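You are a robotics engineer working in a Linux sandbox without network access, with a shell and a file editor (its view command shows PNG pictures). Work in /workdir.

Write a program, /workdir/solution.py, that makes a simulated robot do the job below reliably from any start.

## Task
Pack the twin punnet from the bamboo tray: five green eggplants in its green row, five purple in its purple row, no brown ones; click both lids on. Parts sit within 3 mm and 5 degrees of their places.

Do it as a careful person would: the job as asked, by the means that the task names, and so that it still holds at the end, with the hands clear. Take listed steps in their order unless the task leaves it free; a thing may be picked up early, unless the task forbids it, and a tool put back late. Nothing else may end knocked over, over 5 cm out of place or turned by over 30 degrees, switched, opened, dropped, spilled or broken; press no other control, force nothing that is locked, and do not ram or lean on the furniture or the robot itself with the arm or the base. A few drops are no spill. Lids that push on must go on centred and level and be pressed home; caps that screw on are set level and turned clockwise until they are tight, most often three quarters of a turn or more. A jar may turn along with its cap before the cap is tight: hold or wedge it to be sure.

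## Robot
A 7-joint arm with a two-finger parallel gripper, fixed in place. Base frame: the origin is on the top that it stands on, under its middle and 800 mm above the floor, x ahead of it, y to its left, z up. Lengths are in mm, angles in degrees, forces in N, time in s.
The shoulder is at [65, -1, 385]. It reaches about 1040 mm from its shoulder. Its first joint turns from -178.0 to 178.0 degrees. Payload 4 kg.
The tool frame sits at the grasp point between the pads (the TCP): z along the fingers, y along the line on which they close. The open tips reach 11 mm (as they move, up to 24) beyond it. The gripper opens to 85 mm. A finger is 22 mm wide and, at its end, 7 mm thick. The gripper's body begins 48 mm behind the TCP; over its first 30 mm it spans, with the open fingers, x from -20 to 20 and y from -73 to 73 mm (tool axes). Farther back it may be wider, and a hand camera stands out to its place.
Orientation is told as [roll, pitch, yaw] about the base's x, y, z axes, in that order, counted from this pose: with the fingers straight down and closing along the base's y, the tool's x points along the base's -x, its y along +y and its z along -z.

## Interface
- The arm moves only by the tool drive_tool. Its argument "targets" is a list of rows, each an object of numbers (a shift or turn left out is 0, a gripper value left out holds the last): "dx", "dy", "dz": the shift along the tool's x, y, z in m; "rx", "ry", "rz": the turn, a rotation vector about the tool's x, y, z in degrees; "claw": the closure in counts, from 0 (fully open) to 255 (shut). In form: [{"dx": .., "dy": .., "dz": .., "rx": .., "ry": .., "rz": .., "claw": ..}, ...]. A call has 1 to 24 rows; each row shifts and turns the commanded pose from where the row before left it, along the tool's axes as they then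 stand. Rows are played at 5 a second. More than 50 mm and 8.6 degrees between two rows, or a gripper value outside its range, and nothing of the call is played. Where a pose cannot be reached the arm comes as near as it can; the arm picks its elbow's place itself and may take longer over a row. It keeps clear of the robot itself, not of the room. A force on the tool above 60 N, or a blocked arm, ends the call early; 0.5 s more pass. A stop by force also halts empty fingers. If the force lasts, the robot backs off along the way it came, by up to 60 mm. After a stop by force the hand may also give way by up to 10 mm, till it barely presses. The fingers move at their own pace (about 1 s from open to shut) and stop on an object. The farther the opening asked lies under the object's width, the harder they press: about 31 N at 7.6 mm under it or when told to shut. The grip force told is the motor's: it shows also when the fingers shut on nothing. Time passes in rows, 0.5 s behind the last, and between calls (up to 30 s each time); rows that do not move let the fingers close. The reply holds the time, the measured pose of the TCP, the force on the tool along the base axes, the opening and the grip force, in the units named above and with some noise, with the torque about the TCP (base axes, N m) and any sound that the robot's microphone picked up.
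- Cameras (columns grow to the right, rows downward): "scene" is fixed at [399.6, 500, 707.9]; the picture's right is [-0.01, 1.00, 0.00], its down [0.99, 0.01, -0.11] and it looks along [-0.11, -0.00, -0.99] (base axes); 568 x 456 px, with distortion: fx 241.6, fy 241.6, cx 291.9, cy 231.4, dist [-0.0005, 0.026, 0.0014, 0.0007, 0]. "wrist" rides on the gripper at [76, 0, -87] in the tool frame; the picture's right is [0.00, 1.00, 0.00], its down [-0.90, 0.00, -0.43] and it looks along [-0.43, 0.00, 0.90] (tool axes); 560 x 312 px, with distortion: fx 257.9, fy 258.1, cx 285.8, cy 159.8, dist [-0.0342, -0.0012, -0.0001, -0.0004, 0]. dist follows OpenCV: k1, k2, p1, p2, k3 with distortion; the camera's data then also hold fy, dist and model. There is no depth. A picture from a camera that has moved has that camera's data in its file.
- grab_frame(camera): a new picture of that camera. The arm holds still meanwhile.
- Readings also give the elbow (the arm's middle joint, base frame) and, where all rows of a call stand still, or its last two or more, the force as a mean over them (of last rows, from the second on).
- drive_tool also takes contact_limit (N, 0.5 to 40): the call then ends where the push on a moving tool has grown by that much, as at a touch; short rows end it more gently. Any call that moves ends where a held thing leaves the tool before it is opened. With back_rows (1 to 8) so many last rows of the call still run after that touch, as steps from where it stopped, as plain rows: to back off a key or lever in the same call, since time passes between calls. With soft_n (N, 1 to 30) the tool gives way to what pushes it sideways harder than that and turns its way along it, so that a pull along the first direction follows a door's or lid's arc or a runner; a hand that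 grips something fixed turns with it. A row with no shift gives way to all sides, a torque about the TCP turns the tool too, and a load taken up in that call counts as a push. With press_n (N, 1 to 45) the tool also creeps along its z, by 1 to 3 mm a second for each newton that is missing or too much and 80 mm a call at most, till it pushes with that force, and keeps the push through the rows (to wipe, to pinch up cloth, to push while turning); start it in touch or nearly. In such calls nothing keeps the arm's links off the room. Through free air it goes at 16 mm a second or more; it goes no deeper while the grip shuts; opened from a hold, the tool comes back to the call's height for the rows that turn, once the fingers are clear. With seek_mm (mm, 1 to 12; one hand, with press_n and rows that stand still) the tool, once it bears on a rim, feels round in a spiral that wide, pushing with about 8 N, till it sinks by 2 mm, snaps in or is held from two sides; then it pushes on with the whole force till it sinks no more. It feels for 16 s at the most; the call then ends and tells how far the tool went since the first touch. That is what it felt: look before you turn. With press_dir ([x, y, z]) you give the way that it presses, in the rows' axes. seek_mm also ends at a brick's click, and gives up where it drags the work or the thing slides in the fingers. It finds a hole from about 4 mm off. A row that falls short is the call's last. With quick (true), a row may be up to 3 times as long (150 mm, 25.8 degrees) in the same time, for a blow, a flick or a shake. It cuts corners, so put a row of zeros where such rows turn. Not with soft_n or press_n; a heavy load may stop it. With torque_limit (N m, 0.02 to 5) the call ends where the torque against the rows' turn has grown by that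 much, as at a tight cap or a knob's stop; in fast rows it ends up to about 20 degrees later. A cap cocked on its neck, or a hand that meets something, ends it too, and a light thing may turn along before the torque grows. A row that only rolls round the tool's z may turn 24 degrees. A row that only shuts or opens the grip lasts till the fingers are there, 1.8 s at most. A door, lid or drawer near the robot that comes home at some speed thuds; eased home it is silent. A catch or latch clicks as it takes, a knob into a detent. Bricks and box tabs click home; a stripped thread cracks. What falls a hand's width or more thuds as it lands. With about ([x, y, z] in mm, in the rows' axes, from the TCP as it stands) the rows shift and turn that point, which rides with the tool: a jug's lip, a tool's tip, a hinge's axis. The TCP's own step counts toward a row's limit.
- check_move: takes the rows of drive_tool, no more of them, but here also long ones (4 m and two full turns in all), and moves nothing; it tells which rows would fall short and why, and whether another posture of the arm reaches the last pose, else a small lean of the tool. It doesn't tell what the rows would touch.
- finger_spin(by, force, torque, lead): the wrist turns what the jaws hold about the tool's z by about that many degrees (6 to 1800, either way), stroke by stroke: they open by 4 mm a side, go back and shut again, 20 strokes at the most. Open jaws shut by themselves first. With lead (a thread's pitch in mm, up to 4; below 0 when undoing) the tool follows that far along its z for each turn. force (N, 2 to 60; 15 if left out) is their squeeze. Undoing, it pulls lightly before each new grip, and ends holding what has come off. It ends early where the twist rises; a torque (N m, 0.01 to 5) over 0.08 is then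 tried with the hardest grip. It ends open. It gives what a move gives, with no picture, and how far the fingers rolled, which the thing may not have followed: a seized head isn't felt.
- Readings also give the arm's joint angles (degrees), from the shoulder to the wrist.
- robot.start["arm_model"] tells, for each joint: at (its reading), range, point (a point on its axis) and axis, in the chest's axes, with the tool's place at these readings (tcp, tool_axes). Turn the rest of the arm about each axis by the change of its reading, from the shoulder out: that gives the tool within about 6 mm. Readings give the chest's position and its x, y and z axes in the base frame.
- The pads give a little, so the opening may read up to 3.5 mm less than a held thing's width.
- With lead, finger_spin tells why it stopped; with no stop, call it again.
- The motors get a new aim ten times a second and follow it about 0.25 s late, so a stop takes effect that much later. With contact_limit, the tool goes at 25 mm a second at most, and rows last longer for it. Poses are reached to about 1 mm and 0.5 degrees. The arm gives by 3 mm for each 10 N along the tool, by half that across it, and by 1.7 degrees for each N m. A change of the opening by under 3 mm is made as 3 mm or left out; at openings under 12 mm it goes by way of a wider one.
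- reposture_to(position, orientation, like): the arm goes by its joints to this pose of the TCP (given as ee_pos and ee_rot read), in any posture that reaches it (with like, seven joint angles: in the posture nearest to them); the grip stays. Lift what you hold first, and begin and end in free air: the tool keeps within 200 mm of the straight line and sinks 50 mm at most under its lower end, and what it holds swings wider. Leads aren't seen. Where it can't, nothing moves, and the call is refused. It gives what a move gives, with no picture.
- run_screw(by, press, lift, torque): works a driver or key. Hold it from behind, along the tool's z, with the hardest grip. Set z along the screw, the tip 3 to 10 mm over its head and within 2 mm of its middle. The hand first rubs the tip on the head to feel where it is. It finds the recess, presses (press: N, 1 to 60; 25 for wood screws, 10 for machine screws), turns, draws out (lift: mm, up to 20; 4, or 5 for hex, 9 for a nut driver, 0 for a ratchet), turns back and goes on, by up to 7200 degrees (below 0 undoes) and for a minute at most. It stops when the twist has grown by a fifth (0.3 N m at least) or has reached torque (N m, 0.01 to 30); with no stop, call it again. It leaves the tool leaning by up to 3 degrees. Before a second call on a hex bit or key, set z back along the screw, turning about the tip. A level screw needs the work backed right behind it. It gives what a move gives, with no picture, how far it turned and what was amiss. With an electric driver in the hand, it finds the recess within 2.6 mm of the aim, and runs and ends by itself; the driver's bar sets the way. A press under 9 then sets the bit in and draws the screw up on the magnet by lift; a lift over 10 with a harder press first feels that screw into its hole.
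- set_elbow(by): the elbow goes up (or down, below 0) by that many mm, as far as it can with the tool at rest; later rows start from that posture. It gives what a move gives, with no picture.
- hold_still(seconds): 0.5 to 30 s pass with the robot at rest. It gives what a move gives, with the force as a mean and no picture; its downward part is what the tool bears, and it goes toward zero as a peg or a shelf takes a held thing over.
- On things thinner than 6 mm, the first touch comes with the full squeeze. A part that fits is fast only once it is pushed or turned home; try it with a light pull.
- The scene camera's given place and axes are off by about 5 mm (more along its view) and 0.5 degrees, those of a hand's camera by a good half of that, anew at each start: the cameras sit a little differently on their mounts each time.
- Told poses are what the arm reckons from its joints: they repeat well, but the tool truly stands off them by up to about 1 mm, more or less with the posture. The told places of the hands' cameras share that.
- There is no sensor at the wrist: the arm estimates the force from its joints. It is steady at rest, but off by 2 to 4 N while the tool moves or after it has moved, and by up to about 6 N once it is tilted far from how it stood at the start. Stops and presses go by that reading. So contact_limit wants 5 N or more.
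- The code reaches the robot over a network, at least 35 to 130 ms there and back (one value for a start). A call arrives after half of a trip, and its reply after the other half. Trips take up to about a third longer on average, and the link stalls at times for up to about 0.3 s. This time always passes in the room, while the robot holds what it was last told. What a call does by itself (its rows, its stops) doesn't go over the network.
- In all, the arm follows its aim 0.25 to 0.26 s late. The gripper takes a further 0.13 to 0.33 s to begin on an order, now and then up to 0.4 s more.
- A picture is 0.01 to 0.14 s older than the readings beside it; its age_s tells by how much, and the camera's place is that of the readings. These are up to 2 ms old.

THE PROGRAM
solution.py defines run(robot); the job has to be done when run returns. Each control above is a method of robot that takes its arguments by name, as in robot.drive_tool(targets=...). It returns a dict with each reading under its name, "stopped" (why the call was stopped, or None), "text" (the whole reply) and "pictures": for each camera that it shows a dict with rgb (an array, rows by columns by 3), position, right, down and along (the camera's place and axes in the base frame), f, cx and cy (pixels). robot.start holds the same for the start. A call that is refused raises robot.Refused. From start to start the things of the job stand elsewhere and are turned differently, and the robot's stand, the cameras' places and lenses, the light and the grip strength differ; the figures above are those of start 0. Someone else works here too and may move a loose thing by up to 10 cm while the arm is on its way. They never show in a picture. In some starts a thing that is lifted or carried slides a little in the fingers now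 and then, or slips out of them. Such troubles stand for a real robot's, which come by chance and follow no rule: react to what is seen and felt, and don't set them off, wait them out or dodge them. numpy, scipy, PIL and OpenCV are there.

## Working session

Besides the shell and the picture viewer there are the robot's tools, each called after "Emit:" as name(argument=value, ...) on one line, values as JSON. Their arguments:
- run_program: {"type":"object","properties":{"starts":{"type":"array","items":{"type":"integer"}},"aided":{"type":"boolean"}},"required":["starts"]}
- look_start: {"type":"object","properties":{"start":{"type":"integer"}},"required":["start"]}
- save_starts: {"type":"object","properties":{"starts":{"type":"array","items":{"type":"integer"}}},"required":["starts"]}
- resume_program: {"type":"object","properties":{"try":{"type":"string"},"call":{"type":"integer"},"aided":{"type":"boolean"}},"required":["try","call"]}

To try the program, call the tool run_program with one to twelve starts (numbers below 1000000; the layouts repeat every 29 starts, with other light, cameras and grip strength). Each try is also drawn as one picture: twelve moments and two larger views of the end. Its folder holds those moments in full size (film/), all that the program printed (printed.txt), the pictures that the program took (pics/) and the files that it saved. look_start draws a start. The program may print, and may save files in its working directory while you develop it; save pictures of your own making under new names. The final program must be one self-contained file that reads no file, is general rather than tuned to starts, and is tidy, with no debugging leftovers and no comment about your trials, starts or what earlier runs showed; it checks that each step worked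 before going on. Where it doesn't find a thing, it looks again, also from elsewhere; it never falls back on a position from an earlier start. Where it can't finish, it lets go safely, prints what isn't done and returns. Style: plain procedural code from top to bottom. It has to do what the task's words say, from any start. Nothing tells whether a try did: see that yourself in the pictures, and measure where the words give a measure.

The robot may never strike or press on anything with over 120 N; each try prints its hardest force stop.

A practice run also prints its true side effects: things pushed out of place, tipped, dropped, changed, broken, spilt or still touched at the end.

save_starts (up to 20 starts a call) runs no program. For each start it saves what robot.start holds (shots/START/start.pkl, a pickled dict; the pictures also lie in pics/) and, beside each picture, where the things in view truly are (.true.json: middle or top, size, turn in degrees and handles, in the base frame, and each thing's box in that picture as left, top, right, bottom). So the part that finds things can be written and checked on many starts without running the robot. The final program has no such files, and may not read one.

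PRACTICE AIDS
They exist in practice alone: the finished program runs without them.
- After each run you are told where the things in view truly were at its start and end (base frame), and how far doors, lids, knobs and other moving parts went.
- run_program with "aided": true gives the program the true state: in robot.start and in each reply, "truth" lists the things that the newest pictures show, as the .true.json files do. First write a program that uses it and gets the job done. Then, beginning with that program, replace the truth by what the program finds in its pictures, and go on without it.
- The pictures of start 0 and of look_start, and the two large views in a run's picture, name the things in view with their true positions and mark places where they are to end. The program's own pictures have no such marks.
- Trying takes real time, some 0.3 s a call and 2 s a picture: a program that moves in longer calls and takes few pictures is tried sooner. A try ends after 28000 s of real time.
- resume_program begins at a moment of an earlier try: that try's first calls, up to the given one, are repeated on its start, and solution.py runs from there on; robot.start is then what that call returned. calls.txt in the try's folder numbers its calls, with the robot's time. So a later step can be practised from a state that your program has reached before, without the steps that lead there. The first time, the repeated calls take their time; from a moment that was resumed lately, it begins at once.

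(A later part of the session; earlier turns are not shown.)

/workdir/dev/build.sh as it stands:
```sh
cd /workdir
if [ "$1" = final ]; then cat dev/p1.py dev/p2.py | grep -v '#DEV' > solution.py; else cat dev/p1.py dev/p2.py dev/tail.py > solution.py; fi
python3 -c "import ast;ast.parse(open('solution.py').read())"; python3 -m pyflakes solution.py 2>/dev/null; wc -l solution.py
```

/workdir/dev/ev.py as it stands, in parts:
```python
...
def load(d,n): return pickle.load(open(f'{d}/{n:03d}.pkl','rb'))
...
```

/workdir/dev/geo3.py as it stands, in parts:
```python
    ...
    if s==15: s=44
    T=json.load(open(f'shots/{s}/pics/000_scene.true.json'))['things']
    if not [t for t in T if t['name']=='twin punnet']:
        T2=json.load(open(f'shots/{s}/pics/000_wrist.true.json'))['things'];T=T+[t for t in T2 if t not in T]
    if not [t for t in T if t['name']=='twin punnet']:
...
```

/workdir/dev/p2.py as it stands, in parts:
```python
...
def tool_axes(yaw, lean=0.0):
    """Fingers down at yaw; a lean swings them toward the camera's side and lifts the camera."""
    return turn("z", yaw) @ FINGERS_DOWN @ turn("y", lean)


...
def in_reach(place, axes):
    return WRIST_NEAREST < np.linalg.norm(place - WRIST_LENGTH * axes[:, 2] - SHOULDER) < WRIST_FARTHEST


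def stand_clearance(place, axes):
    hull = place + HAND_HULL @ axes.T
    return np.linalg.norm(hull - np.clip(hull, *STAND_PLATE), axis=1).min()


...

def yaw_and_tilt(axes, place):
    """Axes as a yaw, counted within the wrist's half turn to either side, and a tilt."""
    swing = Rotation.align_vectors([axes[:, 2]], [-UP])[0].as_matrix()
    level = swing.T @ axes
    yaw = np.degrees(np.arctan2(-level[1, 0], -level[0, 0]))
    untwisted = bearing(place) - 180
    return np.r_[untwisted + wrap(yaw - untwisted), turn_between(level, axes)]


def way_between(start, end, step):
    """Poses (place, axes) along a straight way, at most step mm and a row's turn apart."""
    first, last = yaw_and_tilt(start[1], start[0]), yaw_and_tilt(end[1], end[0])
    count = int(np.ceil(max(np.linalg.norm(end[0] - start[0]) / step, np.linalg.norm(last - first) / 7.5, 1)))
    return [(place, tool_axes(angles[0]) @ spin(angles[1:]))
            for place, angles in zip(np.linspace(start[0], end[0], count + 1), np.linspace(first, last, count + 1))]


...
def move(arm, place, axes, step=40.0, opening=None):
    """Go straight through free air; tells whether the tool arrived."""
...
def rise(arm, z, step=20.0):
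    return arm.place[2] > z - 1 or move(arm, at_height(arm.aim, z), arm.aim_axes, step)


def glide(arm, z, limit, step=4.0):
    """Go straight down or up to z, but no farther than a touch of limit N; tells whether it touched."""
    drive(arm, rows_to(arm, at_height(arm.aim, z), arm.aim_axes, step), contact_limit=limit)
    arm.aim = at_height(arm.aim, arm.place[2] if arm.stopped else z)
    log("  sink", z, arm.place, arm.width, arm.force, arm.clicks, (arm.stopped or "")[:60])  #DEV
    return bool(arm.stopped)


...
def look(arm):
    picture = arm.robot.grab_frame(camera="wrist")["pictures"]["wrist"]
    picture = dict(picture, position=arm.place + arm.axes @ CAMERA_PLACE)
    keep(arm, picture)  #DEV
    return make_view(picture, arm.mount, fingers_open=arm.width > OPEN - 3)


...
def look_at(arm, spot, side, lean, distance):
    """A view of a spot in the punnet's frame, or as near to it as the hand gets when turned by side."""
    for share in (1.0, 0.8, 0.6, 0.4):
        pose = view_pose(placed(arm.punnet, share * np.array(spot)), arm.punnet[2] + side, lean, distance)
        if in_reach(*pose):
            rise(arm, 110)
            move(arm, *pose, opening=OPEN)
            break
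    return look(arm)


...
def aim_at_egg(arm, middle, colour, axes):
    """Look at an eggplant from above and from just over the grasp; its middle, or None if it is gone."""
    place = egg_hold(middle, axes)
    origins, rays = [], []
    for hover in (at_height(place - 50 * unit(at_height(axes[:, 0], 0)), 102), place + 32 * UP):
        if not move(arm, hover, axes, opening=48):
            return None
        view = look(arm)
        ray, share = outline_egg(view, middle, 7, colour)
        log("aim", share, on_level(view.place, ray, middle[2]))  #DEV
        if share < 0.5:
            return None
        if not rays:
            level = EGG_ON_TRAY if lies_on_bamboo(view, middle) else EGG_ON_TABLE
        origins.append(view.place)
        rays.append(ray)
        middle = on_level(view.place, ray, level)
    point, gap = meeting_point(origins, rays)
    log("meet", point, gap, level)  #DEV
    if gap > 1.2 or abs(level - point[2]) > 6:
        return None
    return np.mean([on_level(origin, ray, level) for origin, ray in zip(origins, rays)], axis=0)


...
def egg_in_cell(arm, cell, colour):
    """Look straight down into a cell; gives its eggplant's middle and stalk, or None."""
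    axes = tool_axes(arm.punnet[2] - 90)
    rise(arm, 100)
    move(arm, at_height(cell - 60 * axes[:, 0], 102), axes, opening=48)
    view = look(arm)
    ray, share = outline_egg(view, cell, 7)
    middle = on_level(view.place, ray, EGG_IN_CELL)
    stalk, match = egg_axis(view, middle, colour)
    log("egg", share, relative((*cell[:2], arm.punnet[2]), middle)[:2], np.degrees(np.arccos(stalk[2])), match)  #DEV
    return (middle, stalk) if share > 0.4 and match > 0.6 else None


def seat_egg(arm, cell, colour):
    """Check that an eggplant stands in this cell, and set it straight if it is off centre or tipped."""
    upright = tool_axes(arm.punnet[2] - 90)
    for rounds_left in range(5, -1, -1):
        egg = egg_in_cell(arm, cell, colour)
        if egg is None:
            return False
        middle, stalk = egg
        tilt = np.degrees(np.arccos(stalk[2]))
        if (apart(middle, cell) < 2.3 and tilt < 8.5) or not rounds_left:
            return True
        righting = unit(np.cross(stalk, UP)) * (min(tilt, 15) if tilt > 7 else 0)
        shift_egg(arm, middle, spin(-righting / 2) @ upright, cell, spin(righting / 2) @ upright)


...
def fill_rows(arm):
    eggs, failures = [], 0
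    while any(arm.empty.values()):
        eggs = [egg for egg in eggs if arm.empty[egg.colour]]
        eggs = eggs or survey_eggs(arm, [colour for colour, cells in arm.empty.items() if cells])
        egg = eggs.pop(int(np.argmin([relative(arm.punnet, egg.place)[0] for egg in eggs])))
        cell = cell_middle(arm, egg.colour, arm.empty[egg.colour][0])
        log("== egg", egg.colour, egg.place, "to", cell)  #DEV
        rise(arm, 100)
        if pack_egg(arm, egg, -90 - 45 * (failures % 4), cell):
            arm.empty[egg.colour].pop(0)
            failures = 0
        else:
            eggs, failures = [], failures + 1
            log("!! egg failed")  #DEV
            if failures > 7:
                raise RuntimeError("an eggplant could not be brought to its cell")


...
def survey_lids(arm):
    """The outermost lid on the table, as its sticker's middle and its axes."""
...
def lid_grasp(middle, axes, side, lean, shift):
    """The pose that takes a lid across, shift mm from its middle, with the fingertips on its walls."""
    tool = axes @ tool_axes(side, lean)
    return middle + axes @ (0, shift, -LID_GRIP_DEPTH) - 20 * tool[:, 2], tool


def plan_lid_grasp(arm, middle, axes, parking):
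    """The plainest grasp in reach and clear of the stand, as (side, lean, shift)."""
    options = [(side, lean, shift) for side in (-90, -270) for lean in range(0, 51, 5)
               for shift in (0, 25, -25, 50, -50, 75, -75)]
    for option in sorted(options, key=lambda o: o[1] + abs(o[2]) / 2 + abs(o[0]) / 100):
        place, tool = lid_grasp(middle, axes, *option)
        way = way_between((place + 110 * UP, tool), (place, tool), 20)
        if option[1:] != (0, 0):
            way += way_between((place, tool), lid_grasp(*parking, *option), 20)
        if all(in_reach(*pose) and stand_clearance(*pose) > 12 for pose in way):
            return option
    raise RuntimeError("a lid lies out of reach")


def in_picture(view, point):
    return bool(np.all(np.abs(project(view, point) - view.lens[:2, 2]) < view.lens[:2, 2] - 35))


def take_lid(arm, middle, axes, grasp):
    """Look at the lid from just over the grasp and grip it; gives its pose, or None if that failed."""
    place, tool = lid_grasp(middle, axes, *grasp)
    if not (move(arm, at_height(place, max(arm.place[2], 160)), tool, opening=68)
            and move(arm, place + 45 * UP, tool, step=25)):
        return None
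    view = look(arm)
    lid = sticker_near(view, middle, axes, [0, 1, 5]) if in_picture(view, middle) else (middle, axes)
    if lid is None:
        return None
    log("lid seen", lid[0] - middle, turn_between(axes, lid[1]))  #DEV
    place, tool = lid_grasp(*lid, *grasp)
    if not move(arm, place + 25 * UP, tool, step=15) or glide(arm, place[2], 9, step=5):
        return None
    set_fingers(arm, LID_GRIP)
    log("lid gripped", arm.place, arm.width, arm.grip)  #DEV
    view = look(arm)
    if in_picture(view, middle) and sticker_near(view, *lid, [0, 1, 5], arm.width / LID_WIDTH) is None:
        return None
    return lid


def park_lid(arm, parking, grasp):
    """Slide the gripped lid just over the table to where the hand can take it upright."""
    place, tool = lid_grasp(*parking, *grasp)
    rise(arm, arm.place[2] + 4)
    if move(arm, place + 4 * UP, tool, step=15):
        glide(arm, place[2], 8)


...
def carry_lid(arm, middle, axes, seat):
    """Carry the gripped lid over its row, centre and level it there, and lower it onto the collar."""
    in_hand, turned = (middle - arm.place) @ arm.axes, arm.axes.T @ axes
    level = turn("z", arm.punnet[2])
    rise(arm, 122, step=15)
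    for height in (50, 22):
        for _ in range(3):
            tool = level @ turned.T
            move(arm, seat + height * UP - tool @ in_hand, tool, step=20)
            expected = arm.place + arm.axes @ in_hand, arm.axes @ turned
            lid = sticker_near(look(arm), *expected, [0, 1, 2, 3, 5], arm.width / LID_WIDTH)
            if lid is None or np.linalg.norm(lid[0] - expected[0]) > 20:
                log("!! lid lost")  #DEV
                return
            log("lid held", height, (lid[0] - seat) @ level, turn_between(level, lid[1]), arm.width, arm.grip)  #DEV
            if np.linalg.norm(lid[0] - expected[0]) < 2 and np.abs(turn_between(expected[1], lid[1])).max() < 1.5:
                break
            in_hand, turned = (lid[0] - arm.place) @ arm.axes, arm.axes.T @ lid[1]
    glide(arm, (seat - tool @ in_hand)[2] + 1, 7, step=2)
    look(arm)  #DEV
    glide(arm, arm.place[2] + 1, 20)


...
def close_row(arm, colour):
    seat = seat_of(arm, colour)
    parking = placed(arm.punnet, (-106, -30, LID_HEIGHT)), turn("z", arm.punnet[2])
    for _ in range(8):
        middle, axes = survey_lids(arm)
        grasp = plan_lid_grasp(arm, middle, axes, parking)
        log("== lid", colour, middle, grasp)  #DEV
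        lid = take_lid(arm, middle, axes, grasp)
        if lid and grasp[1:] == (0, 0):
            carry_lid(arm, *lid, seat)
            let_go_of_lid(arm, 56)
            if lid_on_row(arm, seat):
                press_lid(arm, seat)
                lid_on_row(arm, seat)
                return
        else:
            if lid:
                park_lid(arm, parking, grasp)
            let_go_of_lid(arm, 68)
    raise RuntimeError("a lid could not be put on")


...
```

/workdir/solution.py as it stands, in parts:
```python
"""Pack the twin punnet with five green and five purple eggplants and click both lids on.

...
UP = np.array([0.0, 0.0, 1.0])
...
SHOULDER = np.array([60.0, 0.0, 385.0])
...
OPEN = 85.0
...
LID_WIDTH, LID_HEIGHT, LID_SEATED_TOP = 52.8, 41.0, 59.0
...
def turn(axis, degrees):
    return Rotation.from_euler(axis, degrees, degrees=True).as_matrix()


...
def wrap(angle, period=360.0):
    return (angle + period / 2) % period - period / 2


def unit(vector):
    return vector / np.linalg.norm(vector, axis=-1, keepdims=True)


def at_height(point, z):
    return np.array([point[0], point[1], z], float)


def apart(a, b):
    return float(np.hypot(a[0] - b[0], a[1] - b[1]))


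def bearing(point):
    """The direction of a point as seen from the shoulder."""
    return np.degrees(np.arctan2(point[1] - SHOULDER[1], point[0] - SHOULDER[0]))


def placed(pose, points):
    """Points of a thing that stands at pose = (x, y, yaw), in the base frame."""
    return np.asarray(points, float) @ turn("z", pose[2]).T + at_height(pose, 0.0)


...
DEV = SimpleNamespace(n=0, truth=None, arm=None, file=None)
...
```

```bash
cd /workdir; python3 - <<'E'
import pickle
m=pickle.load(open('shots/0/start.pkl','rb'))['arm_model'];print([j['range'] for j in m['joints']] if 'joints' in m else m.keys())
s=open('dev/p2.py').read()
def sub(a,b,new):
    global s
    i=s.index(a);j=s.index(b,i);s=s[:i]+new+s[j:]
s=s.replace('''def glide(arm''','''def travel(arm, place, axes, opening):
    """Go to a pose above the things; where the straight way is out of reach, turn over the punnet."""
    rise(arm, 100)
    if not all(in_reach(*pose) for pose in way_between((arm.aim, arm.aim_axes), (place, axes), 20)[1:]):
        for pose in ((arm.aim, arm.aim_axes), (place, axes)):
            move(arm, at_height(arm.punnet, 200), tool_axes(yaw_and_tilt(*pose)[0]))
    return move(arm, place, axes, opening=opening)


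def glide(arm''',1)
s=s.replace("def yaw_and_tilt(axes, place):","def yaw_and_tilt(place, axes):").replace("yaw_and_tilt(start[1], start[0]), yaw_and_tilt(end[1], end[0])","yaw_and_tilt(*start), yaw_and_tilt(*end)")
s=s.replace('''            rise(arm, 110)
            move(arm, *pose, opening=OPEN)
''','''            travel(arm, *pose, OPEN)
''')
s=s.replace('''    for hover in (at_height(place - 50 * unit(at_height(axes[:, 0], 0)), 102), place + 32 * UP):
        if not move(arm, hover, axes, opening=48):
            return None
''','''    for go, hover in ((travel, at_height(place - 50 * unit(at_height(axes[:, 0], 0)), 102)), (move, place + 32 * UP)):
        if not go(arm, hover, axes, opening=48):
            return None
''')
s=s.replace('''    rise(arm, 100)
    move(arm, at_height(cell - 60 * axes[:, 0], 102), axes, opening=48)
''','''    travel(arm, at_height(cell - 60 * axes[:, 0], 102), axes, 48)
''')
s=s.replace('''  #DEV
        rise(arm, 100)
        if pack_egg''','''  #DEV
        if pack_egg''')
s=s.replace("apart(middle, cell) < 2.3 and tilt < 8.5","apart(middle, cell) < 2.4 and tilt < 9.5")
sub('def plan_lid_grasp','def in_picture','''def plan_lid_grasp(middle, axes, parking, failed):
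    """The plainest grasp that is in reach, clear of the stand and has not failed, as (side, lean, shift)."""
    def awkwardness(option):
        side, lean, shift = option
        twist = wrap(np.degrees(np.arctan2(axes[1, 0], axes[0, 0])) + side - bearing(middle) + 180)
        return lean + abs(shift) / 2 + 8 * (side != -90) + max(0, abs(twist) - 125)

    options = [(side, lean, shift) for side in (-90, -270) for lean in range(0, 51, 5)
               for shift in (0, 25, -25, 50, -50, 75, -75)]
    for option in sorted(options, key=lambda option: awkwardness(option) + 15 * failed.count(option)):
        place, tool = lid_grasp(middle, axes, *option)
        way = way_between((place + 110 * UP, tool), (place, tool), 20)
        if option[1:] != (0, 0):
            way += way_between((place, tool), lid_grasp(*parking, *option), 20)
        if all(in_reach(*pose) and stand_clearance(*pose) > 12 for pose in way):
            return option
    raise RuntimeError("a lid lies out of reach")


''')
s=s.replace('''    if not (move(arm, at_height(place, max(arm.place[2], 160)), tool, opening=68)
            and move(arm, place + 45 * UP, tool, step=25)):''','''    if not (travel(arm, place + 110 * UP, tool, 68) and move(arm, place + 45 * UP, tool, step=25)):''')
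s=s.replace("glide(arm, (seat - tool @ in_hand)[2] + 1, 7, step=2)\n    look(arm)  #DEV\n    glide(arm, arm.place[2] + 1, 20)","glide(arm, max((seat - tool @ in_hand)[2] + 2, seat[2] + 16), 7, step=2)\n    look(arm)  #DEV\n    glide(arm, arm.place[2], 20)")
s=s.replace('''    for _ in range(8):
        middle, axes = survey_lids(arm)
        grasp = plan_lid_grasp(arm, middle, axes, parking)''','''    failed = []
    for _ in range(10):
        middle, axes = survey_lids(arm)
        grasp = plan_lid_grasp(middle, axes, parking, failed)''')
s=s.replace('''            if lid:
                park_lid(arm, parking, grasp)
''','''            if lid:
                park_lid(arm, parking, grasp)
            else:
                failed.append(grasp)
''')
open('dev/p2.py','w').write(s)
E
sh dev/build.sh; cat > dev/t4.py <<'E'
import sys,json,pickle,time;sys.path.insert(0,'/workdir')
from solution import *
import collections
rng=np.random.default_rng(0);C=collections.Counter();bad=[];tm=0
for s in range(29):
    if s==15: s=44
    T=json.load(open(f'shots/{s}/pics/000_scene.true.json'))['things']+json.load(open(f'shots/{s}/pics/000_wrist.true.json'))['things']
    p=[t for t in T if t['name']=='twin punnet']
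    P=(*p[0]['centre'][:2],wrap(p[0]['yaw']+180)) if p else (414,368,45) if s!=19 else (379,332,45)
    parking = placed(P, (-106, -30, LID_HEIGHT)), turn("z", P[2])
    t=min([t for t in T if 'lid' in t['name']],key=lambda t:apart(t['centre'],SHOULDER));ax=turn('z',P[2]+wrap(t['yaw']-P[2],180))
    print(s,str(plan_lid_grasp(at_height(t['centre'],41),ax,parking,[])).replace(' ',''),end=' ')
    for k in range(8):
        a=rng.uniform(0,360);c=at_height(t['centre'],41)+turn('z',a)@[rng.uniform(50,100),0,0];t0=time.time()
        try: o=plan_lid_grasp(c,ax,parking,[]);C[o[1]]+=1
        except RuntimeError: bad.append(c[:2].round().tolist())
        tm=max(tm,time.time()-t0)
print();print(sorted(C.items()),len(bad),bad,tm)
E
python3 dev/t4.py
```

```text
dict_keys(['at', 'range', 'point', 'axis', 'slides', 'tcp', 'tool_axes'])
992 solution.py
0 (-90,5,0) 1 (-90,15,0) 2 (-90,20,0) 3 (-90,0,0) 4 (-90,20,0) 5 (-90,20,0) 6 (-90,20,0) 7 (-90,25,0) 8 (-90,0,25) 9 (-90,0,0) 10 (-90,0,0) 11 (-90,20,0) 12 (-90,20,0) 13 (-90,0,0) 14 (-270,25,0) 44 (-90,20,0) 16 (-90,20,0) 17 (-90,20,0) 18 (-90,25,0) 19 (-90,15,0) 20 (-90,30,0) 21 (-270,15,0) 22 (-90,0,0) 23 (-270,20,0) 24 (-90,20,0) 25 (-90,15,0) 26 (-90,0,75) 27 (-270,15,0) 28 (-270,10,0) 
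[(0, 102), (5, 8), (10, 16), (15, 9), (20, 12), (25, 13), (30, 15), (35, 22), (40, 15), (45, 7), (50, 1)] 12 [[179.0, -39.0], [192.0, 32.0], [161.0, 27.0], [151.0, 38.0], [180.0, 79.0], [194.0, -10.0], [176.0, 49.0], [84.0, 166.0], [62.0, 180.0], [89.0, 138.0], [125.0, 124.0], [141.0, 148.0]] 0.22075772285461426
```

Emit:
run_program(starts=[101,108,109,110,111,112,113,114,115,116,117,118], aided=true)

```text
start 101: the program ran to its end; ended at 361 s after 291 calls; force stops 0; side effects: none; picture: runs/014_start101/film.png
truly, at the start (base frame, mm): trimmed eggplant middle [776.0, 120.0, 24.0], turned -36.0 degrees; trimmed eggplant middle [721.0, 123.0, 24.0], turned 103.0 degrees; trimmed eggplant middle [664.0, 124.0, 24.0], turned -71.0 degrees; trimmed eggplant middle [720.0, 64.0, 24.0], turned -2.0 degrees; trimmed eggplant middle [662.0, 67.0, 24.0], turned -10.0 degrees; trimmed eggplant middle [774.0, -2.0, 24.0], turned -151.0 degrees; trimmed eggplant middle [717.0, 4.0, 24.0], turned -98.0 degrees; trimmed eggplant middle [655.0, 5.0, 24.0], turned 76.0 degrees; trimmed eggplant middle [712.0, -52.0, 24.0], turned 149.0 degrees; trimmed eggplant middle [655.0, -50.0, 24.0], turned 175.0 degrees; punnet lid middle [365.0, 95.0, 21.0], turned -180.0 degrees; punnet lid middle [250.0, 31.0, 21.0], turned 180.0 degrees; twin punnet middle [503.0, 67.0, 18.0], turned 180.0 degrees
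truly, at the end (base frame, mm): trimmed eggplant middle [535.0, 151.0, 31.0], turned 44.0 degrees; trimmed eggplant middle [473.0, 109.0, 31.0], turned 103.0 degrees; trimmed eggplant middle [535.0, 23.0, 31.0], turned -70.0 degrees; trimmed eggplant middle [474.0, 67.0, 31.0], turned -1.0 degrees; trimmed eggplant middle [534.0, -19.0, 31.0], turned -10.0 degrees; trimmed eggplant middle [473.0, 152.0, 31.0], turned -151.0 degrees; trimmed eggplant middle [535.0, 110.0, 31.0], turned -99.0 degrees; trimmed eggplant middle [474.0, -18.0, 31.0], turned 75.0 degrees; trimmed eggplant middle [536.0, 67.0, 31.0], turned 150.0 degrees; trimmed eggplant middle [474.0, 24.0, 31.0], turned 174.0 degrees; punnet lid middle [535.0, 67.0, 39.0], turned -180.0 degrees; punnet lid middle [473.0, 67.0, 39.0], turned 180.0 degrees; twin punnet middle [504.0, 67.0, 18.0], turned 180.0 degrees; bamboo tray middle [716.0, 33.0, 8.0], turned 177.0 degrees; spoiled eggplant middle [777.0, 60.0, 24.0], turned 97.0 degrees; spoiled eggplant middle [770.0, -57.0, 24.0], turned 126.0 degrees

start 108: the program ran to its end; ended at 367 s after 307 calls; force stops 0; side effects: none; picture: runs/014_start108/film.png
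truly, at the start (base frame, mm): trimmed eggplant middle [761.0, 178.0, 24.0], turned -32.0 degrees; trimmed eggplant middle [706.0, 177.0, 24.0], turned 108.0 degrees; trimmed eggplant middle [649.0, 174.0, 24.0], turned -67.0 degrees; trimmed eggplant middle [709.0, 119.0, 24.0], turned 2.0 degrees; trimmed eggplant middle [651.0, 117.0, 24.0], turned -6.0 degrees; trimmed eggplant middle [768.0, 57.0, 24.0], turned -147.0 degrees; trimmed eggplant middle [710.0, 58.0, 24.0], turned -94.0 degrees; trimmed eggplant middle [649.0, 55.0, 24.0], turned 80.0 degrees; trimmed eggplant middle [710.0, 2.0, 24.0], turned 153.0 degrees; trimmed eggplant middle [653.0, 0.0, 24.0], turned 179.0 degrees; punnet lid middle [383.0, 60.0, 21.0], turned -177.0 degrees; punnet lid middle [271.0, 18.0, 21.0], turned 167.0 degrees; scale bowl middle [370.0, -460.0, 212.0], turned -180.0 degrees; dial scale middle [370.0, -459.0, 83.0], turned -180.0 degrees; red carrier bag middle [665.0, -377.0, 22.0]; zero screw middle [288.0, -460.0, 110.0], turned to 0.0 degrees (shut -150.0, open 150.0)
truly, at the end (base frame, mm): trimmed eggplant middle [535.0, 152.0, 31.0], turned 45.0 degrees; trimmed eggplant middle [474.0, 67.0, 31.0], turned 108.0 degrees; trimmed eggplant middle [535.0, -17.0, 31.0], turned -67.0 degrees; trimmed eggplant middle [472.0, 109.0, 31.0], turned 3.0 degrees; trimmed eggplant middle [535.0, 24.0, 31.0], turned -6.0 degrees; trimmed eggplant middle [471.0, 152.0, 31.0], turned -146.0 degrees; trimmed eggplant middle [535.0, 110.0, 31.0], turned -93.0 degrees; trimmed eggplant middle [474.0, -16.0, 31.0], turned 79.0 degrees; trimmed eggplant middle [534.0, 67.0, 31.0], turned 153.0 degrees; trimmed eggplant middle [471.0, 25.0, 31.0], turned 177.0 degrees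; punnet lid middle [535.0, 67.0, 39.0], turned 180.0 degrees; punnet lid middle [473.0, 67.0, 39.0], turned 180.0 degrees; twin punnet middle [504.0, 67.0, 18.0], turned -180.0 degrees; bamboo tray middle [708.0, 88.0, 8.0], turned -178.0 degrees; spoiled eggplant middle [766.0, 119.0, 24.0], turned 101.0 degrees; spoiled eggplant middle [768.0, 2.0, 24.0], turned 130.0 degrees
truly, parts that move: zero screw turns from -150 (shut) to 150 (open) degrees: 0 at the start, 0 to 0 on the way, 0 at the end

start 109: the program ran to its end; ended at 351 s after 288 calls; force stops 0; side effects: none; picture: runs/014_start109/film.png
truly, at the start (base frame, mm): trimmed eggplant middle [515.0, 616.0, 24.0], turned 12.0 degrees; trimmed eggplant middle [476.0, 577.0, 24.0], turned 151.0 degrees; trimmed eggplant middle [437.0, 536.0, 24.0], turned -23.0 degrees; trimmed eggplant middle [518.0, 536.0, 24.0], turned 46.0 degrees; trimmed eggplant middle [478.0, 495.0, 24.0], turned 38.0 degrees; trimmed eggplant middle [604.0, 533.0, 24.0], turned -103.0 degrees; trimmed eggplant middle [561.0, 494.0, 24.0], turned -50.0 degrees; trimmed eggplant middle [519.0, 449.0, 24.0], turned 124.0 degrees; trimmed eggplant middle [600.0, 453.0, 24.0], turned -164.0 degrees; trimmed eggplant middle [560.0, 412.0, 24.0], turned -137.0 degrees; punnet lid middle [277.0, 346.0, 21.0], turned -136.0 degrees; punnet lid middle [243.0, 196.0, 21.0], turned -116.0 degrees; twin punnet middle [379.0, 403.0, 18.0], turned -135.0 degrees
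truly, at the end (base frame, mm): trimmed eggplant middle [342.0, 484.0, 31.0], turned 93.0 degrees; trimmed eggplant middle [357.0, 381.0, 31.0], turned 151.0 degrees; trimmed eggplant middle [462.0, 365.0, 31.0], turned -24.0 degrees; trimmed eggplant middle [327.0, 411.0, 31.0], turned 46.0 degrees; trimmed eggplant middle [432.0, 395.0, 31.0], turned 38.0 degrees; trimmed eggplant middle [296.0, 440.0, 31.0], turned -13.0 degrees; trimmed eggplant middle [371.0, 455.0, 31.0], turned -50.0 degrees; trimmed eggplant middle [418.0, 321.0, 31.0], turned 123.0 degrees; trimmed eggplant middle [400.0, 425.0, 31.0], turned -163.0 degrees; trimmed eggplant middle [387.0, 350.0, 31.0], turned -137.0 degrees; punnet lid middle [400.0, 425.0, 39.0], turned -135.0 degrees; punnet lid middle [357.0, 381.0, 39.0], turned -135.0 degrees; twin punnet middle [379.0, 403.0, 18.0], turned -135.0 degrees; bamboo tray middle [539.0, 513.0, 8.0], turned -135.0 degrees; spoiled eggplant middle [560.0, 576.0, 24.0], turned 145.0 degrees; spoiled eggplant middle [642.0, 492.0, 24.0], turned 174.0 degrees
truly, parts that move: scale needle turns from -60 (shut) to 410 (open) degrees: -0 at the start, -0 to -0 on the way, -0 at the end

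start 110: the program ran to its end; ended at 362 s after 307 calls; force stops 0; side effects: none; picture: runs/014_start110/film.png
truly, at the start (base frame, mm): trimmed eggplant middle [778.0, 103.0, 24.0], turned -35.0 degrees; trimmed eggplant middle [723.0, 106.0, 24.0], turned 105.0 degrees; trimmed eggplant middle [666.0, 106.0, 24.0], turned -70.0 degrees; trimmed eggplant middle [722.0, 47.0, 24.0], turned -1.0 degrees; trimmed eggplant middle [664.0, 48.0, 24.0], turned -9.0 degrees; trimmed eggplant middle [778.0, -18.0, 24.0], turned -150.0 degrees; trimmed eggplant middle [721.0, -13.0, 24.0], turned -97.0 degrees; trimmed eggplant middle [659.0, -13.0, 24.0], turned 77.0 degrees; trimmed eggplant middle [717.0, -70.0, 24.0], turned 150.0 degrees; trimmed eggplant middle [660.0, -69.0, 24.0], turned 176.0 degrees; punnet lid middle [376.0, 41.0, 21.0], turned 176.0 degrees; punnet lid middle [247.0, 58.0, 21.0], turned -178.0 degrees; twin punnet middle [503.0, 67.0, 18.0], turned 180.0 degrees; scale bowl middle [370.0, -460.0, 212.0], turned 180.0 degrees; bamboo tray middle [719.0, 16.0, 8.0], turned 179.0 degrees; spoiled eggplant middle [775.0, -73.0, 24.0], turned 127.0 degrees
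truly, at the end (base frame, mm): trimmed eggplant middle [535.0, 152.0, 31.0], turned 47.0 degrees; trimmed eggplant middle [473.0, 67.0, 31.0], turned 105.0 degrees; trimmed eggplant middle [537.0, 24.0, 31.0], turned -71.0 degrees; trimmed eggplant middle [473.0, 110.0, 31.0], turned -1.0 degrees; trimmed eggplant middle [537.0, -18.0, 31.0], turned -9.0 degrees; trimmed eggplant middle [473.0, 152.0, 31.0], turned -59.0 degrees; trimmed eggplant middle [536.0, 111.0, 31.0], turned -97.0 degrees; trimmed eggplant middle [474.0, -17.0, 31.0], turned 77.0 degrees; trimmed eggplant middle [536.0, 67.0, 31.0], turned 150.0 degrees; trimmed eggplant middle [473.0, 26.0, 31.0], turned 176.0 degrees; punnet lid middle [535.0, 67.0, 39.0], turned 180.0 degrees; punnet lid middle [473.0, 67.0, 39.0], turned -180.0 degrees; twin punnet middle [504.0, 67.0, 18.0], turned 180.0 degrees; bamboo tray middle [719.0, 16.0, 8.0], turned 179.0 degrees; spoiled eggplant middle [780.0, 43.0, 24.0], turned 98.0 degrees; spoiled eggplant middle [775.0, -73.0, 24.0], turned 127.0 degrees

start 111: the program ran to its end; ended at 360 s after 287 calls; force stops 0; side effects: none; picture: runs/014_start111/film.png
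truly, at the start (base frame, mm): trimmed eggplant middle [488.0, 565.0, 24.0], turned 17.0 degrees; trimmed eggplant middle [453.0, 523.0, 24.0], turned 157.0 degrees; trimmed eggplant middle [418.0, 478.0, 24.0], turned -17.0 degrees; trimmed eggplant middle [500.0, 487.0, 24.0], turned 52.0 degrees; trimmed eggplant middle [463.0, 442.0, 24.0], turned 44.0 degrees; trimmed eggplant middle [585.0, 492.0, 24.0], turned -98.0 degrees; trimmed eggplant middle [546.0, 449.0, 24.0], turned -44.0 degrees; trimmed eggplant middle [509.0, 400.0, 24.0], turned 129.0 degrees; trimmed eggplant middle [589.0, 412.0, 24.0], turned -158.0 degrees; trimmed eggplant middle [553.0, 368.0, 24.0], turned -132.0 degrees; punnet lid middle [294.0, 231.0, 21.0], turned -133.0 degrees; punnet lid middle [217.0, 172.0, 21.0], turned -131.0 degrees; twin punnet middle [379.0, 332.0, 18.0], turned -135.0 degrees; bamboo tray middle [523.0, 466.0, 8.0], turned -129.0 degrees; spoiled eggplant middle [627.0, 456.0, 24.0], turned 179.0 degrees; spoiled eggplant middle [537.0, 531.0, 24.0], turned 150.0 degrees
truly, at the end (base frame, mm): trimmed eggplant middle [342.0, 414.0, 31.0], turned 19.0 degrees; trimmed eggplant middle [359.0, 312.0, 31.0], turned 157.0 degrees; trimmed eggplant middle [462.0, 294.0, 31.0], turned -18.0 degrees; trimmed eggplant middle [329.0, 342.0, 31.0], turned 52.0 degrees; trimmed eggplant middle [431.0, 325.0, 31.0], turned 44.0 degrees; trimmed eggplant middle [297.0, 371.0, 31.0], turned -6.0 degrees; trimmed eggplant middle [402.0, 356.0, 31.0], turned -45.0 degrees; trimmed eggplant middle [417.0, 251.0, 31.0], turned 129.0 degrees; trimmed eggplant middle [371.0, 384.0, 31.0], turned -156.0 degrees; trimmed eggplant middle [387.0, 281.0, 31.0], turned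 -131.0 degrees; punnet lid middle [362.0, 307.0, 42.0], turned -135.0 degrees; punnet lid middle [401.0, 355.0, 39.0], turned -135.0 degrees; twin punnet middle [379.0, 333.0, 18.0], turned -135.0 degrees; spoiled eggplant middle [627.0, 456.0, 24.0], turned 179.0 degrees; bamboo tray middle [523.0, 466.0, 8.0], turned -129.0 degrees; spoiled eggplant middle [537.0, 531.0, 24.0], turned 150.0 degrees
Stopped: no lid was found
Not done: the purple row's lid is not clicked on.

start 112: the program ran to its end; ended at 348 s after 292 calls; force stops 0; side effects: none; picture: runs/014_start112/film.png
truly, at the start (base frame, mm): trimmed eggplant middle [509.0, 579.0, 24.0], turned 10.0 degrees; trimmed eggplant middle [469.0, 541.0, 24.0], turned 150.0 degrees; trimmed eggplant middle [429.0, 501.0, 24.0], turned -25.0 degrees; trimmed eggplant middle [510.0, 499.0, 24.0], turned 44.0 degrees; trimmed eggplant middle [468.0, 459.0, 24.0], turned 36.0 degrees; trimmed eggplant middle [596.0, 493.0, 24.0], turned -105.0 degrees; trimmed eggplant middle [552.0, 456.0, 24.0], turned -52.0 degrees; trimmed eggplant middle [508.0, 412.0, 24.0], turned 122.0 degrees; trimmed eggplant middle [589.0, 413.0, 24.0], turned -165.0 degrees; trimmed eggplant middle [548.0, 374.0, 24.0], turned -139.0 degrees; punnet lid middle [282.0, 254.0, 21.0], turned -133.0 degrees; punnet lid middle [197.0, 159.0, 21.0], turned -109.0 degrees; twin punnet middle [379.0, 332.0, 18.0], turned -135.0 degrees
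truly, at the end (base frame, mm): trimmed eggplant middle [342.0, 415.0, 31.0], turned 93.0 degrees; trimmed eggplant middle [327.0, 341.0, 31.0], turned 149.0 degrees; trimmed eggplant middle [431.0, 324.0, 31.0], turned -25.0 degrees; trimmed eggplant middle [357.0, 311.0, 31.0], turned 44.0 degrees; trimmed eggplant middle [462.0, 295.0, 31.0], turned 36.0 degrees; trimmed eggplant middle [297.0, 371.0, 31.0], turned -13.0 degrees; trimmed eggplant middle [371.0, 385.0, 31.0], turned -52.0 degrees; trimmed eggplant middle [418.0, 250.0, 31.0], turned 122.0 degrees; trimmed eggplant middle [401.0, 355.0, 31.0], turned -165.0 degrees; trimmed eggplant middle [387.0, 282.0, 31.0], turned -139.0 degrees; punnet lid middle [401.0, 355.0, 39.0], turned -135.0 degrees; punnet lid middle [355.0, 312.0, 43.0], turned -135.0 degrees; twin punnet middle [379.0, 333.0, 18.0], turned -135.0 degrees; bamboo tray middle [530.0, 476.0, 8.0], turned -136.0 degrees; spoiled eggplant middle [553.0, 538.0, 24.0], turned 143.0 degrees; spoiled eggplant middle [632.0, 452.0, 24.0], turned 172.0 degrees
truly, parts that move: scale needle turns from -60 (shut) to 410 (open) degrees: -0 at the start, -0 to -0 on the way, -0 at the end

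start 113: the program ran to its end; ended at 348 s after 286 calls; force stops 0; side effects: none; picture: runs/014_start113/film.png
truly, at the start (base frame, mm): trimmed eggplant middle [491.0, 603.0, 24.0], turned 2.0 degrees; trimmed eggplant middle [445.0, 571.0, 24.0], turned 142.0 degrees; trimmed eggplant middle [400.0, 537.0, 24.0], turned -33.0 degrees; trimmed eggplant middle [481.0, 524.0, 24.0], turned 36.0 degrees; trimmed eggplant middle [434.0, 491.0, 24.0], turned 28.0 degrees; trimmed eggplant middle [564.0, 506.0, 24.0], turned -113.0 degrees; trimmed eggplant middle [516.0, 475.0, 24.0], turned -60.0 degrees; trimmed eggplant middle [466.0, 438.0, 24.0], turned 114.0 degrees; trimmed eggplant middle [547.0, 428.0, 24.0], turned -173.0 degrees; trimmed eggplant middle [501.0, 395.0, 24.0], turned -147.0 degrees; punnet lid middle [297.0, 223.0, 21.0], turned -125.0 degrees; punnet lid middle [130.0, 216.0, 21.0], turned 36.0 degrees; twin punnet middle [344.0, 368.0, 18.0], turned -135.0 degrees; bamboo tray middle [497.0, 498.0, 8.0], turned -144.0 degrees; spoiled eggplant middle [529.0, 557.0, 24.0], turned 135.0 degrees; spoiled eggplant middle [595.0, 460.0, 24.0], turned 164.0 degrees
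truly, at the end (base frame, mm): trimmed eggplant middle [307.0, 450.0, 31.0], turned 83.0 degrees; trimmed eggplant middle [291.0, 377.0, 31.0], turned 142.0 degrees; trimmed eggplant middle [395.0, 360.0, 31.0], turned -33.0 degrees; trimmed eggplant middle [321.0, 346.0, 31.0], turned 36.0 degrees; trimmed eggplant middle [427.0, 330.0, 31.0], turned 28.0 degrees; trimmed eggplant middle [261.0, 406.0, 31.0], turned -113.0 degrees; trimmed eggplant middle [335.0, 419.0, 31.0], turned -60.0 degrees; trimmed eggplant middle [351.0, 316.0, 31.0], turned 114.0 degrees; trimmed eggplant middle [365.0, 392.0, 31.0], turned -172.0 degrees; trimmed eggplant middle [382.0, 288.0, 31.0], turned -147.0 degrees; punnet lid middle [366.0, 390.0, 39.0], turned -135.0 degrees; punnet lid middle [322.0, 346.0, 39.0], turned 45.0 degrees; twin punnet middle [344.0, 368.0, 18.0], turned -135.0 degrees; bamboo tray middle [497.0, 498.0, 8.0], turned -144.0 degrees; spoiled eggplant middle [529.0, 557.0, 24.0], turned 135.0 degrees; spoiled eggplant middle [595.0, 460.0, 24.0], turned 164.0 degrees
truly, parts that move: scale needle turns from -60 (shut) to 410 (open) degrees: -0 at the start, -0 to -0 on the way, -0 at the end

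start 114: the program ran to its end; ended at 355 s after 291 calls; force stops 0; side effects: none; picture: runs/014_start114/film.png
truly, at the start (base frame, mm): trimmed eggplant middle [516.0, 534.0, 24.0], turned 11.0 degrees; trimmed eggplant middle [476.0, 495.0, 24.0], turned 151.0 degrees; trimmed eggplant middle [437.0, 454.0, 24.0], turned -24.0 degrees; trimmed eggplant middle [519.0, 454.0, 24.0], turned 45.0 degrees; trimmed eggplant middle [477.0, 414.0, 24.0], turned 37.0 degrees; trimmed eggplant middle [604.0, 450.0, 24.0], turned -104.0 degrees; trimmed eggplant middle [561.0, 412.0, 24.0], turned -51.0 degrees; trimmed eggplant middle [518.0, 367.0, 24.0], turned 123.0 degrees; trimmed eggplant middle [599.0, 370.0, 24.0], turned -164.0 degrees; trimmed eggplant middle [559.0, 330.0, 24.0], turned -138.0 degrees; punnet lid middle [322.0, 204.0, 21.0], turned -135.0 degrees; punnet lid middle [215.0, 142.0, 21.0], turned -157.0 degrees; twin punnet middle [379.0, 332.0, 18.0], turned -135.0 degrees; bamboo tray middle [539.0, 431.0, 8.0], turned -135.0 degrees; spoiled eggplant middle [561.0, 494.0, 24.0], turned 144.0 degrees; spoiled eggplant middle [641.0, 409.0, 24.0], turned 173.0 degrees
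truly, at the end (base frame, mm): trimmed eggplant middle [341.0, 413.0, 31.0], turned 11.0 degrees; trimmed eggplant middle [358.0, 311.0, 31.0], turned 151.0 degrees; trimmed eggplant middle [432.0, 324.0, 31.0], turned -24.0 degrees; trimmed eggplant middle [327.0, 340.0, 31.0], turned 45.0 degrees; trimmed eggplant middle [462.0, 294.0, 31.0], turned 37.0 degrees; trimmed eggplant middle [297.0, 371.0, 31.0], turned -105.0 degrees; trimmed eggplant middle [371.0, 384.0, 31.0], turned -51.0 degrees; trimmed eggplant middle [417.0, 252.0, 31.0], turned 123.0 degrees; trimmed eggplant middle [400.0, 356.0, 31.0], turned -164.0 degrees; trimmed eggplant middle [387.0, 280.0, 31.0], turned -138.0 degrees; punnet lid middle [400.0, 354.0, 39.0], turned -135.0 degrees; punnet lid middle [356.0, 310.0, 39.0], turned -135.0 degrees; twin punnet middle [378.0, 332.0, 18.0], turned -135.0 degrees; bamboo tray middle [539.0, 431.0, 8.0], turned -135.0 degrees; spoiled eggplant middle [561.0, 494.0, 24.0], turned 144.0 degrees; spoiled eggplant middle [641.0, 409.0, 24.0], turned 173.0 degrees

start 115: the program ran to its end; ended at 352 s after 291 calls; force stops 0; side effects: none; picture: runs/014_start115/film.png
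truly, at the start (base frame, mm): trimmed eggplant middle [509.0, 555.0, 24.0], turned 18.0 degrees; trimmed eggplant middle [474.0, 512.0, 24.0], turned 158.0 degrees; trimmed eggplant middle [440.0, 467.0, 24.0], turned -17.0 degrees; trimmed eggplant middle [521.0, 477.0, 24.0], turned 52.0 degrees; trimmed eggplant middle [485.0, 431.0, 24.0], turned 44.0 degrees; trimmed eggplant middle [607.0, 483.0, 24.0], turned -97.0 degrees; trimmed eggplant middle [568.0, 439.0, 24.0], turned -44.0 degrees; trimmed eggplant middle [531.0, 390.0, 24.0], turned 130.0 degrees; trimmed eggplant middle [611.0, 403.0, 24.0], turned -157.0 degrees; trimmed eggplant middle [576.0, 358.0, 24.0], turned -131.0 degrees; punnet lid middle [316.0, 226.0, 21.0], turned -136.0 degrees; punnet lid middle [229.0, 172.0, 21.0], turned -141.0 degrees; scale bowl middle [658.0, -134.0, 212.0], turned -135.0 degrees; dial scale cradle middle [658.0, -134.0, 185.0], slid to -0.0 (shut -2.0, open 16.0); scale needle middle [608.0, -85.0, 94.0], turned to -0.0 degrees (shut -60.0, open 410.0); zero screw middle [600.0, -192.0, 110.0], turned to 0.0 degrees (shut -150.0, open 150.0)
truly, at the end (base frame, mm): trimmed eggplant middle [343.0, 414.0, 31.0], turned 18.0 degrees; trimmed eggplant middle [359.0, 311.0, 31.0], turned 158.0 degrees; trimmed eggplant middle [462.0, 294.0, 31.0], turned -17.0 degrees; trimmed eggplant middle [328.0, 342.0, 31.0], turned 52.0 degrees; trimmed eggplant middle [433.0, 325.0, 31.0], turned 45.0 degrees; trimmed eggplant middle [298.0, 370.0, 31.0], turned -3.0 degrees; trimmed eggplant middle [402.0, 355.0, 31.0], turned -44.0 degrees; trimmed eggplant middle [418.0, 251.0, 31.0], turned 129.0 degrees; trimmed eggplant middle [372.0, 386.0, 31.0], turned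 -157.0 degrees; trimmed eggplant middle [388.0, 282.0, 31.0], turned -130.0 degrees; punnet lid middle [401.0, 355.0, 39.0], turned -135.0 degrees; punnet lid middle [358.0, 311.0, 39.0], turned -135.0 degrees; twin punnet middle [379.0, 333.0, 18.0], turned -135.0 degrees; bamboo tray middle [544.0, 456.0, 8.0], turned -128.0 degrees; spoiled eggplant middle [559.0, 521.0, 24.0], turned 151.0 degrees; spoiled eggplant middle [649.0, 447.0, 24.0], turned 180.0 degrees
truly, parts that move: dial scale cradle slides from -2 (shut) to 16 (open) mm: -0 at the start, -0 to -0 on the way, -0 at the end; scale needle turns from -60 (shut) to 410 (open) degrees: -0 at the start, -0 to -0 on the way, -0 at the end; zero screw turns from -150 (shut) to 150 (open) degrees: 0 at the start, 0 to 0 on the way, 0 at the end

start 116: the program ran to its end; ended at 105 s after 74 calls; force stops 0; side effects: none; picture: runs/014_start116/film.png
truly, at the start (base frame, mm): trimmed eggplant middle [481.0, 580.0, 24.0], turned 18.0 degrees; trimmed eggplant middle [446.0, 537.0, 24.0], turned 158.0 degrees; trimmed eggplant middle [412.0, 492.0, 24.0], turned -17.0 degrees; trimmed eggplant middle [493.0, 502.0, 24.0], turned 52.0 degrees; trimmed eggplant middle [457.0, 456.0, 24.0], turned 44.0 degrees; trimmed eggplant middle [578.0, 508.0, 24.0], turned -97.0 degrees; trimmed eggplant middle [540.0, 464.0, 24.0], turned -44.0 degrees; trimmed eggplant middle [503.0, 415.0, 24.0], turned 130.0 degrees; trimmed eggplant middle [583.0, 428.0, 24.0], turned -157.0 degrees; trimmed eggplant middle [548.0, 383.0, 24.0], turned -131.0 degrees; punnet lid middle [322.0, 226.0, 21.0], turned -135.0 degrees; punnet lid middle [240.0, 172.0, 21.0], turned -130.0 degrees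; scale bowl middle [658.0, -134.0, 212.0], turned -135.0 degrees; dial scale cradle middle [658.0, -134.0, 185.0], slid to -0.0 (shut -2.0, open 16.0); scale needle middle [608.0, -85.0, 94.0], turned to -0.0 degrees (shut -60.0, open 410.0); dial scale middle [657.0, -134.0, 83.0], turned -135.0 degrees
truly, at the end (base frame, mm): trimmed eggplant middle [481.0, 580.0, 24.0], turned 18.0 degrees; trimmed eggplant middle [446.0, 537.0, 24.0], turned 158.0 degrees; trimmed eggplant middle [412.0, 492.0, 24.0], turned -17.0 degrees; trimmed eggplant middle [493.0, 502.0, 24.0], turned 52.0 degrees; trimmed eggplant middle [457.0, 456.0, 24.0], turned 44.0 degrees; trimmed eggplant middle [578.0, 508.0, 24.0], turned -97.0 degrees; trimmed eggplant middle [540.0, 464.0, 24.0], turned -44.0 degrees; trimmed eggplant middle [503.0, 415.0, 24.0], turned 130.0 degrees; trimmed eggplant middle [583.0, 428.0, 24.0], turned -157.0 degrees; punnet lid middle [322.0, 226.0, 21.0], turned -135.0 degrees; punnet lid middle [240.0, 172.0, 21.0], turned -130.0 degrees; spoiled eggplant middle [530.0, 546.0, 24.0], turned 151.0 degrees; bamboo tray middle [516.0, 481.0, 8.0], turned -128.0 degrees; twin punnet middle [379.0, 332.0, 18.0], turned -135.0 degrees; spoiled eggplant middle [620.0, 472.0, 24.0], turned 180.0 degrees
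truly, parts that move: dial scale cradle slides from -2 (shut) to 16 (open) mm: -0 at the start, -0 to -0 on the way, -0 at the end; scale needle turns from -60 (shut) to 410 (open) degrees: -0 at the start, -0 to -0 on the way, -0 at the end
Stopped: an eggplant could not be brought to its cell
Not done: the green row lacks 5 eggplants.
Not done: the green row's lid is not clicked on.
Not done: the purple row lacks 5 eggplants.
Not done: the purple row's lid is not clicked on.

start 117: the program ran to its end; ended at 462 s after 394 calls; force stops 0; side effects: none; picture: runs/014_start117/film.png
truly, at the start (base frame, mm): trimmed eggplant middle [534.0, 532.0, 24.0], turned 11.0 degrees; trimmed eggplant middle [495.0, 494.0, 24.0], turned 151.0 degrees; trimmed eggplant middle [456.0, 452.0, 24.0], turned -23.0 degrees; trimmed eggplant middle [537.0, 453.0, 24.0], turned 46.0 degrees; trimmed eggplant middle [496.0, 412.0, 24.0], turned 38.0 degrees; trimmed eggplant middle [623.0, 449.0, 24.0], turned -103.0 degrees; trimmed eggplant middle [580.0, 410.0, 24.0], turned -50.0 degrees; trimmed eggplant middle [537.0, 366.0, 24.0], turned 123.0 degrees; trimmed eggplant middle [618.0, 369.0, 24.0], turned -164.0 degrees; trimmed eggplant middle [578.0, 329.0, 24.0], turned -138.0 degrees; punnet lid middle [307.0, 227.0, 21.0], turned -141.0 degrees; punnet lid middle [202.0, 187.0, 21.0], turned -125.0 degrees; twin punnet middle [379.0, 332.0, 18.0], turned -135.0 degrees
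truly, at the end (base frame, mm): trimmed eggplant middle [343.0, 416.0, 31.0], turned 12.0 degrees; trimmed eggplant middle [358.0, 312.0, 31.0], turned 151.0 degrees; trimmed eggplant middle [462.0, 295.0, 31.0], turned -24.0 degrees; trimmed eggplant middle [328.0, 341.0, 31.0], turned 47.0 degrees; trimmed eggplant middle [433.0, 325.0, 31.0], turned 37.0 degrees; trimmed eggplant middle [299.0, 371.0, 31.0], turned -8.0 degrees; trimmed eggplant middle [371.0, 386.0, 31.0], turned -50.0 degrees; trimmed eggplant middle [417.0, 251.0, 31.0], turned 123.0 degrees; trimmed eggplant middle [401.0, 356.0, 31.0], turned -163.0 degrees; trimmed eggplant middle [387.0, 281.0, 31.0], turned -138.0 degrees; punnet lid middle [401.0, 355.0, 39.0], turned -135.0 degrees; punnet lid middle [325.0, 237.0, 21.0], turned -135.0 degrees; twin punnet middle [379.0, 333.0, 18.0], turned -135.0 degrees; bamboo tray middle [558.0, 430.0, 8.0], turned -135.0 degrees; spoiled eggplant middle [579.0, 493.0, 24.0], turned 144.0 degrees; spoiled eggplant middle [660.0, 409.0, 24.0], turned 173.0 degrees
truly, parts that move: scale needle turns from -60 (shut) to 410 (open) degrees: -0 at the start, -0 to -0 on the way, -0 at the end
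Stopped: a lid could not be put on
Not done: the purple row's lid is not clicked on.

start 118: the program ran to its end; ended at 346 s after 285 calls; force stops 0; side effects: none; picture: runs/014_start118/film.png
truly, at the start (base frame, mm): trimmed eggplant middle [767.0, 55.0, 24.0], turned -39.0 degrees; trimmed eggplant middle [712.0, 61.0, 24.0], turned 101.0 degrees; trimmed eggplant middle [655.0, 65.0, 24.0], turned -74.0 degrees; trimmed eggplant middle [708.0, 2.0, 24.0], turned -4.0 degrees; trimmed eggplant middle [650.0, 7.0, 24.0], turned -13.0 degrees; trimmed eggplant middle [760.0, -66.0, 24.0], turned -154.0 degrees; trimmed eggplant middle [703.0, -58.0, 24.0], turned -100.0 degrees; trimmed eggplant middle [641.0, -54.0, 24.0], turned 73.0 degrees; trimmed eggplant middle [696.0, -114.0, 24.0], turned 146.0 degrees; trimmed eggplant middle [639.0, -109.0, 24.0], turned 172.0 degrees; punnet lid middle [372.0, -58.0, 21.0], turned 180.0 degrees; punnet lid middle [273.0, -47.0, 21.0], turned 174.0 degrees; twin punnet middle [503.0, -33.0, 18.0], turned -180.0 degrees
truly, at the end (base frame, mm): trimmed eggplant middle [536.0, 51.0, 31.0], turned -39.0 degrees; trimmed eggplant middle [473.0, 9.0, 31.0], turned 101.0 degrees; trimmed eggplant middle [534.0, -76.0, 31.0], turned -74.0 degrees; trimmed eggplant middle [474.0, -34.0, 31.0], turned -5.0 degrees; trimmed eggplant middle [536.0, -120.0, 31.0], turned -13.0 degrees; trimmed eggplant middle [473.0, 51.0, 31.0], turned -154.0 degrees; trimmed eggplant middle [536.0, 8.0, 31.0], turned -101.0 degrees; trimmed eggplant middle [474.0, -76.0, 31.0], turned 73.0 degrees; trimmed eggplant middle [535.0, -34.0, 31.0], turned 146.0 degrees; trimmed eggplant middle [473.0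, -118.0, 31.0], turned 172.0 degrees; punnet lid middle [535.0, -33.0, 39.0], turned 180.0 degrees; punnet lid middle [473.0, -33.0, 39.0], turned -180.0 degrees; twin punnet middle [504.0, -33.0, 18.0], turned 180.0 degrees; bamboo tray middle [703.0, -29.0, 8.0], turned 175.0 degrees; spoiled eggplant middle [753.0, -121.0, 24.0], turned 123.0 degrees; spoiled eggplant middle [766.0, -5.0, 24.0], turned 94.0 degrees
```

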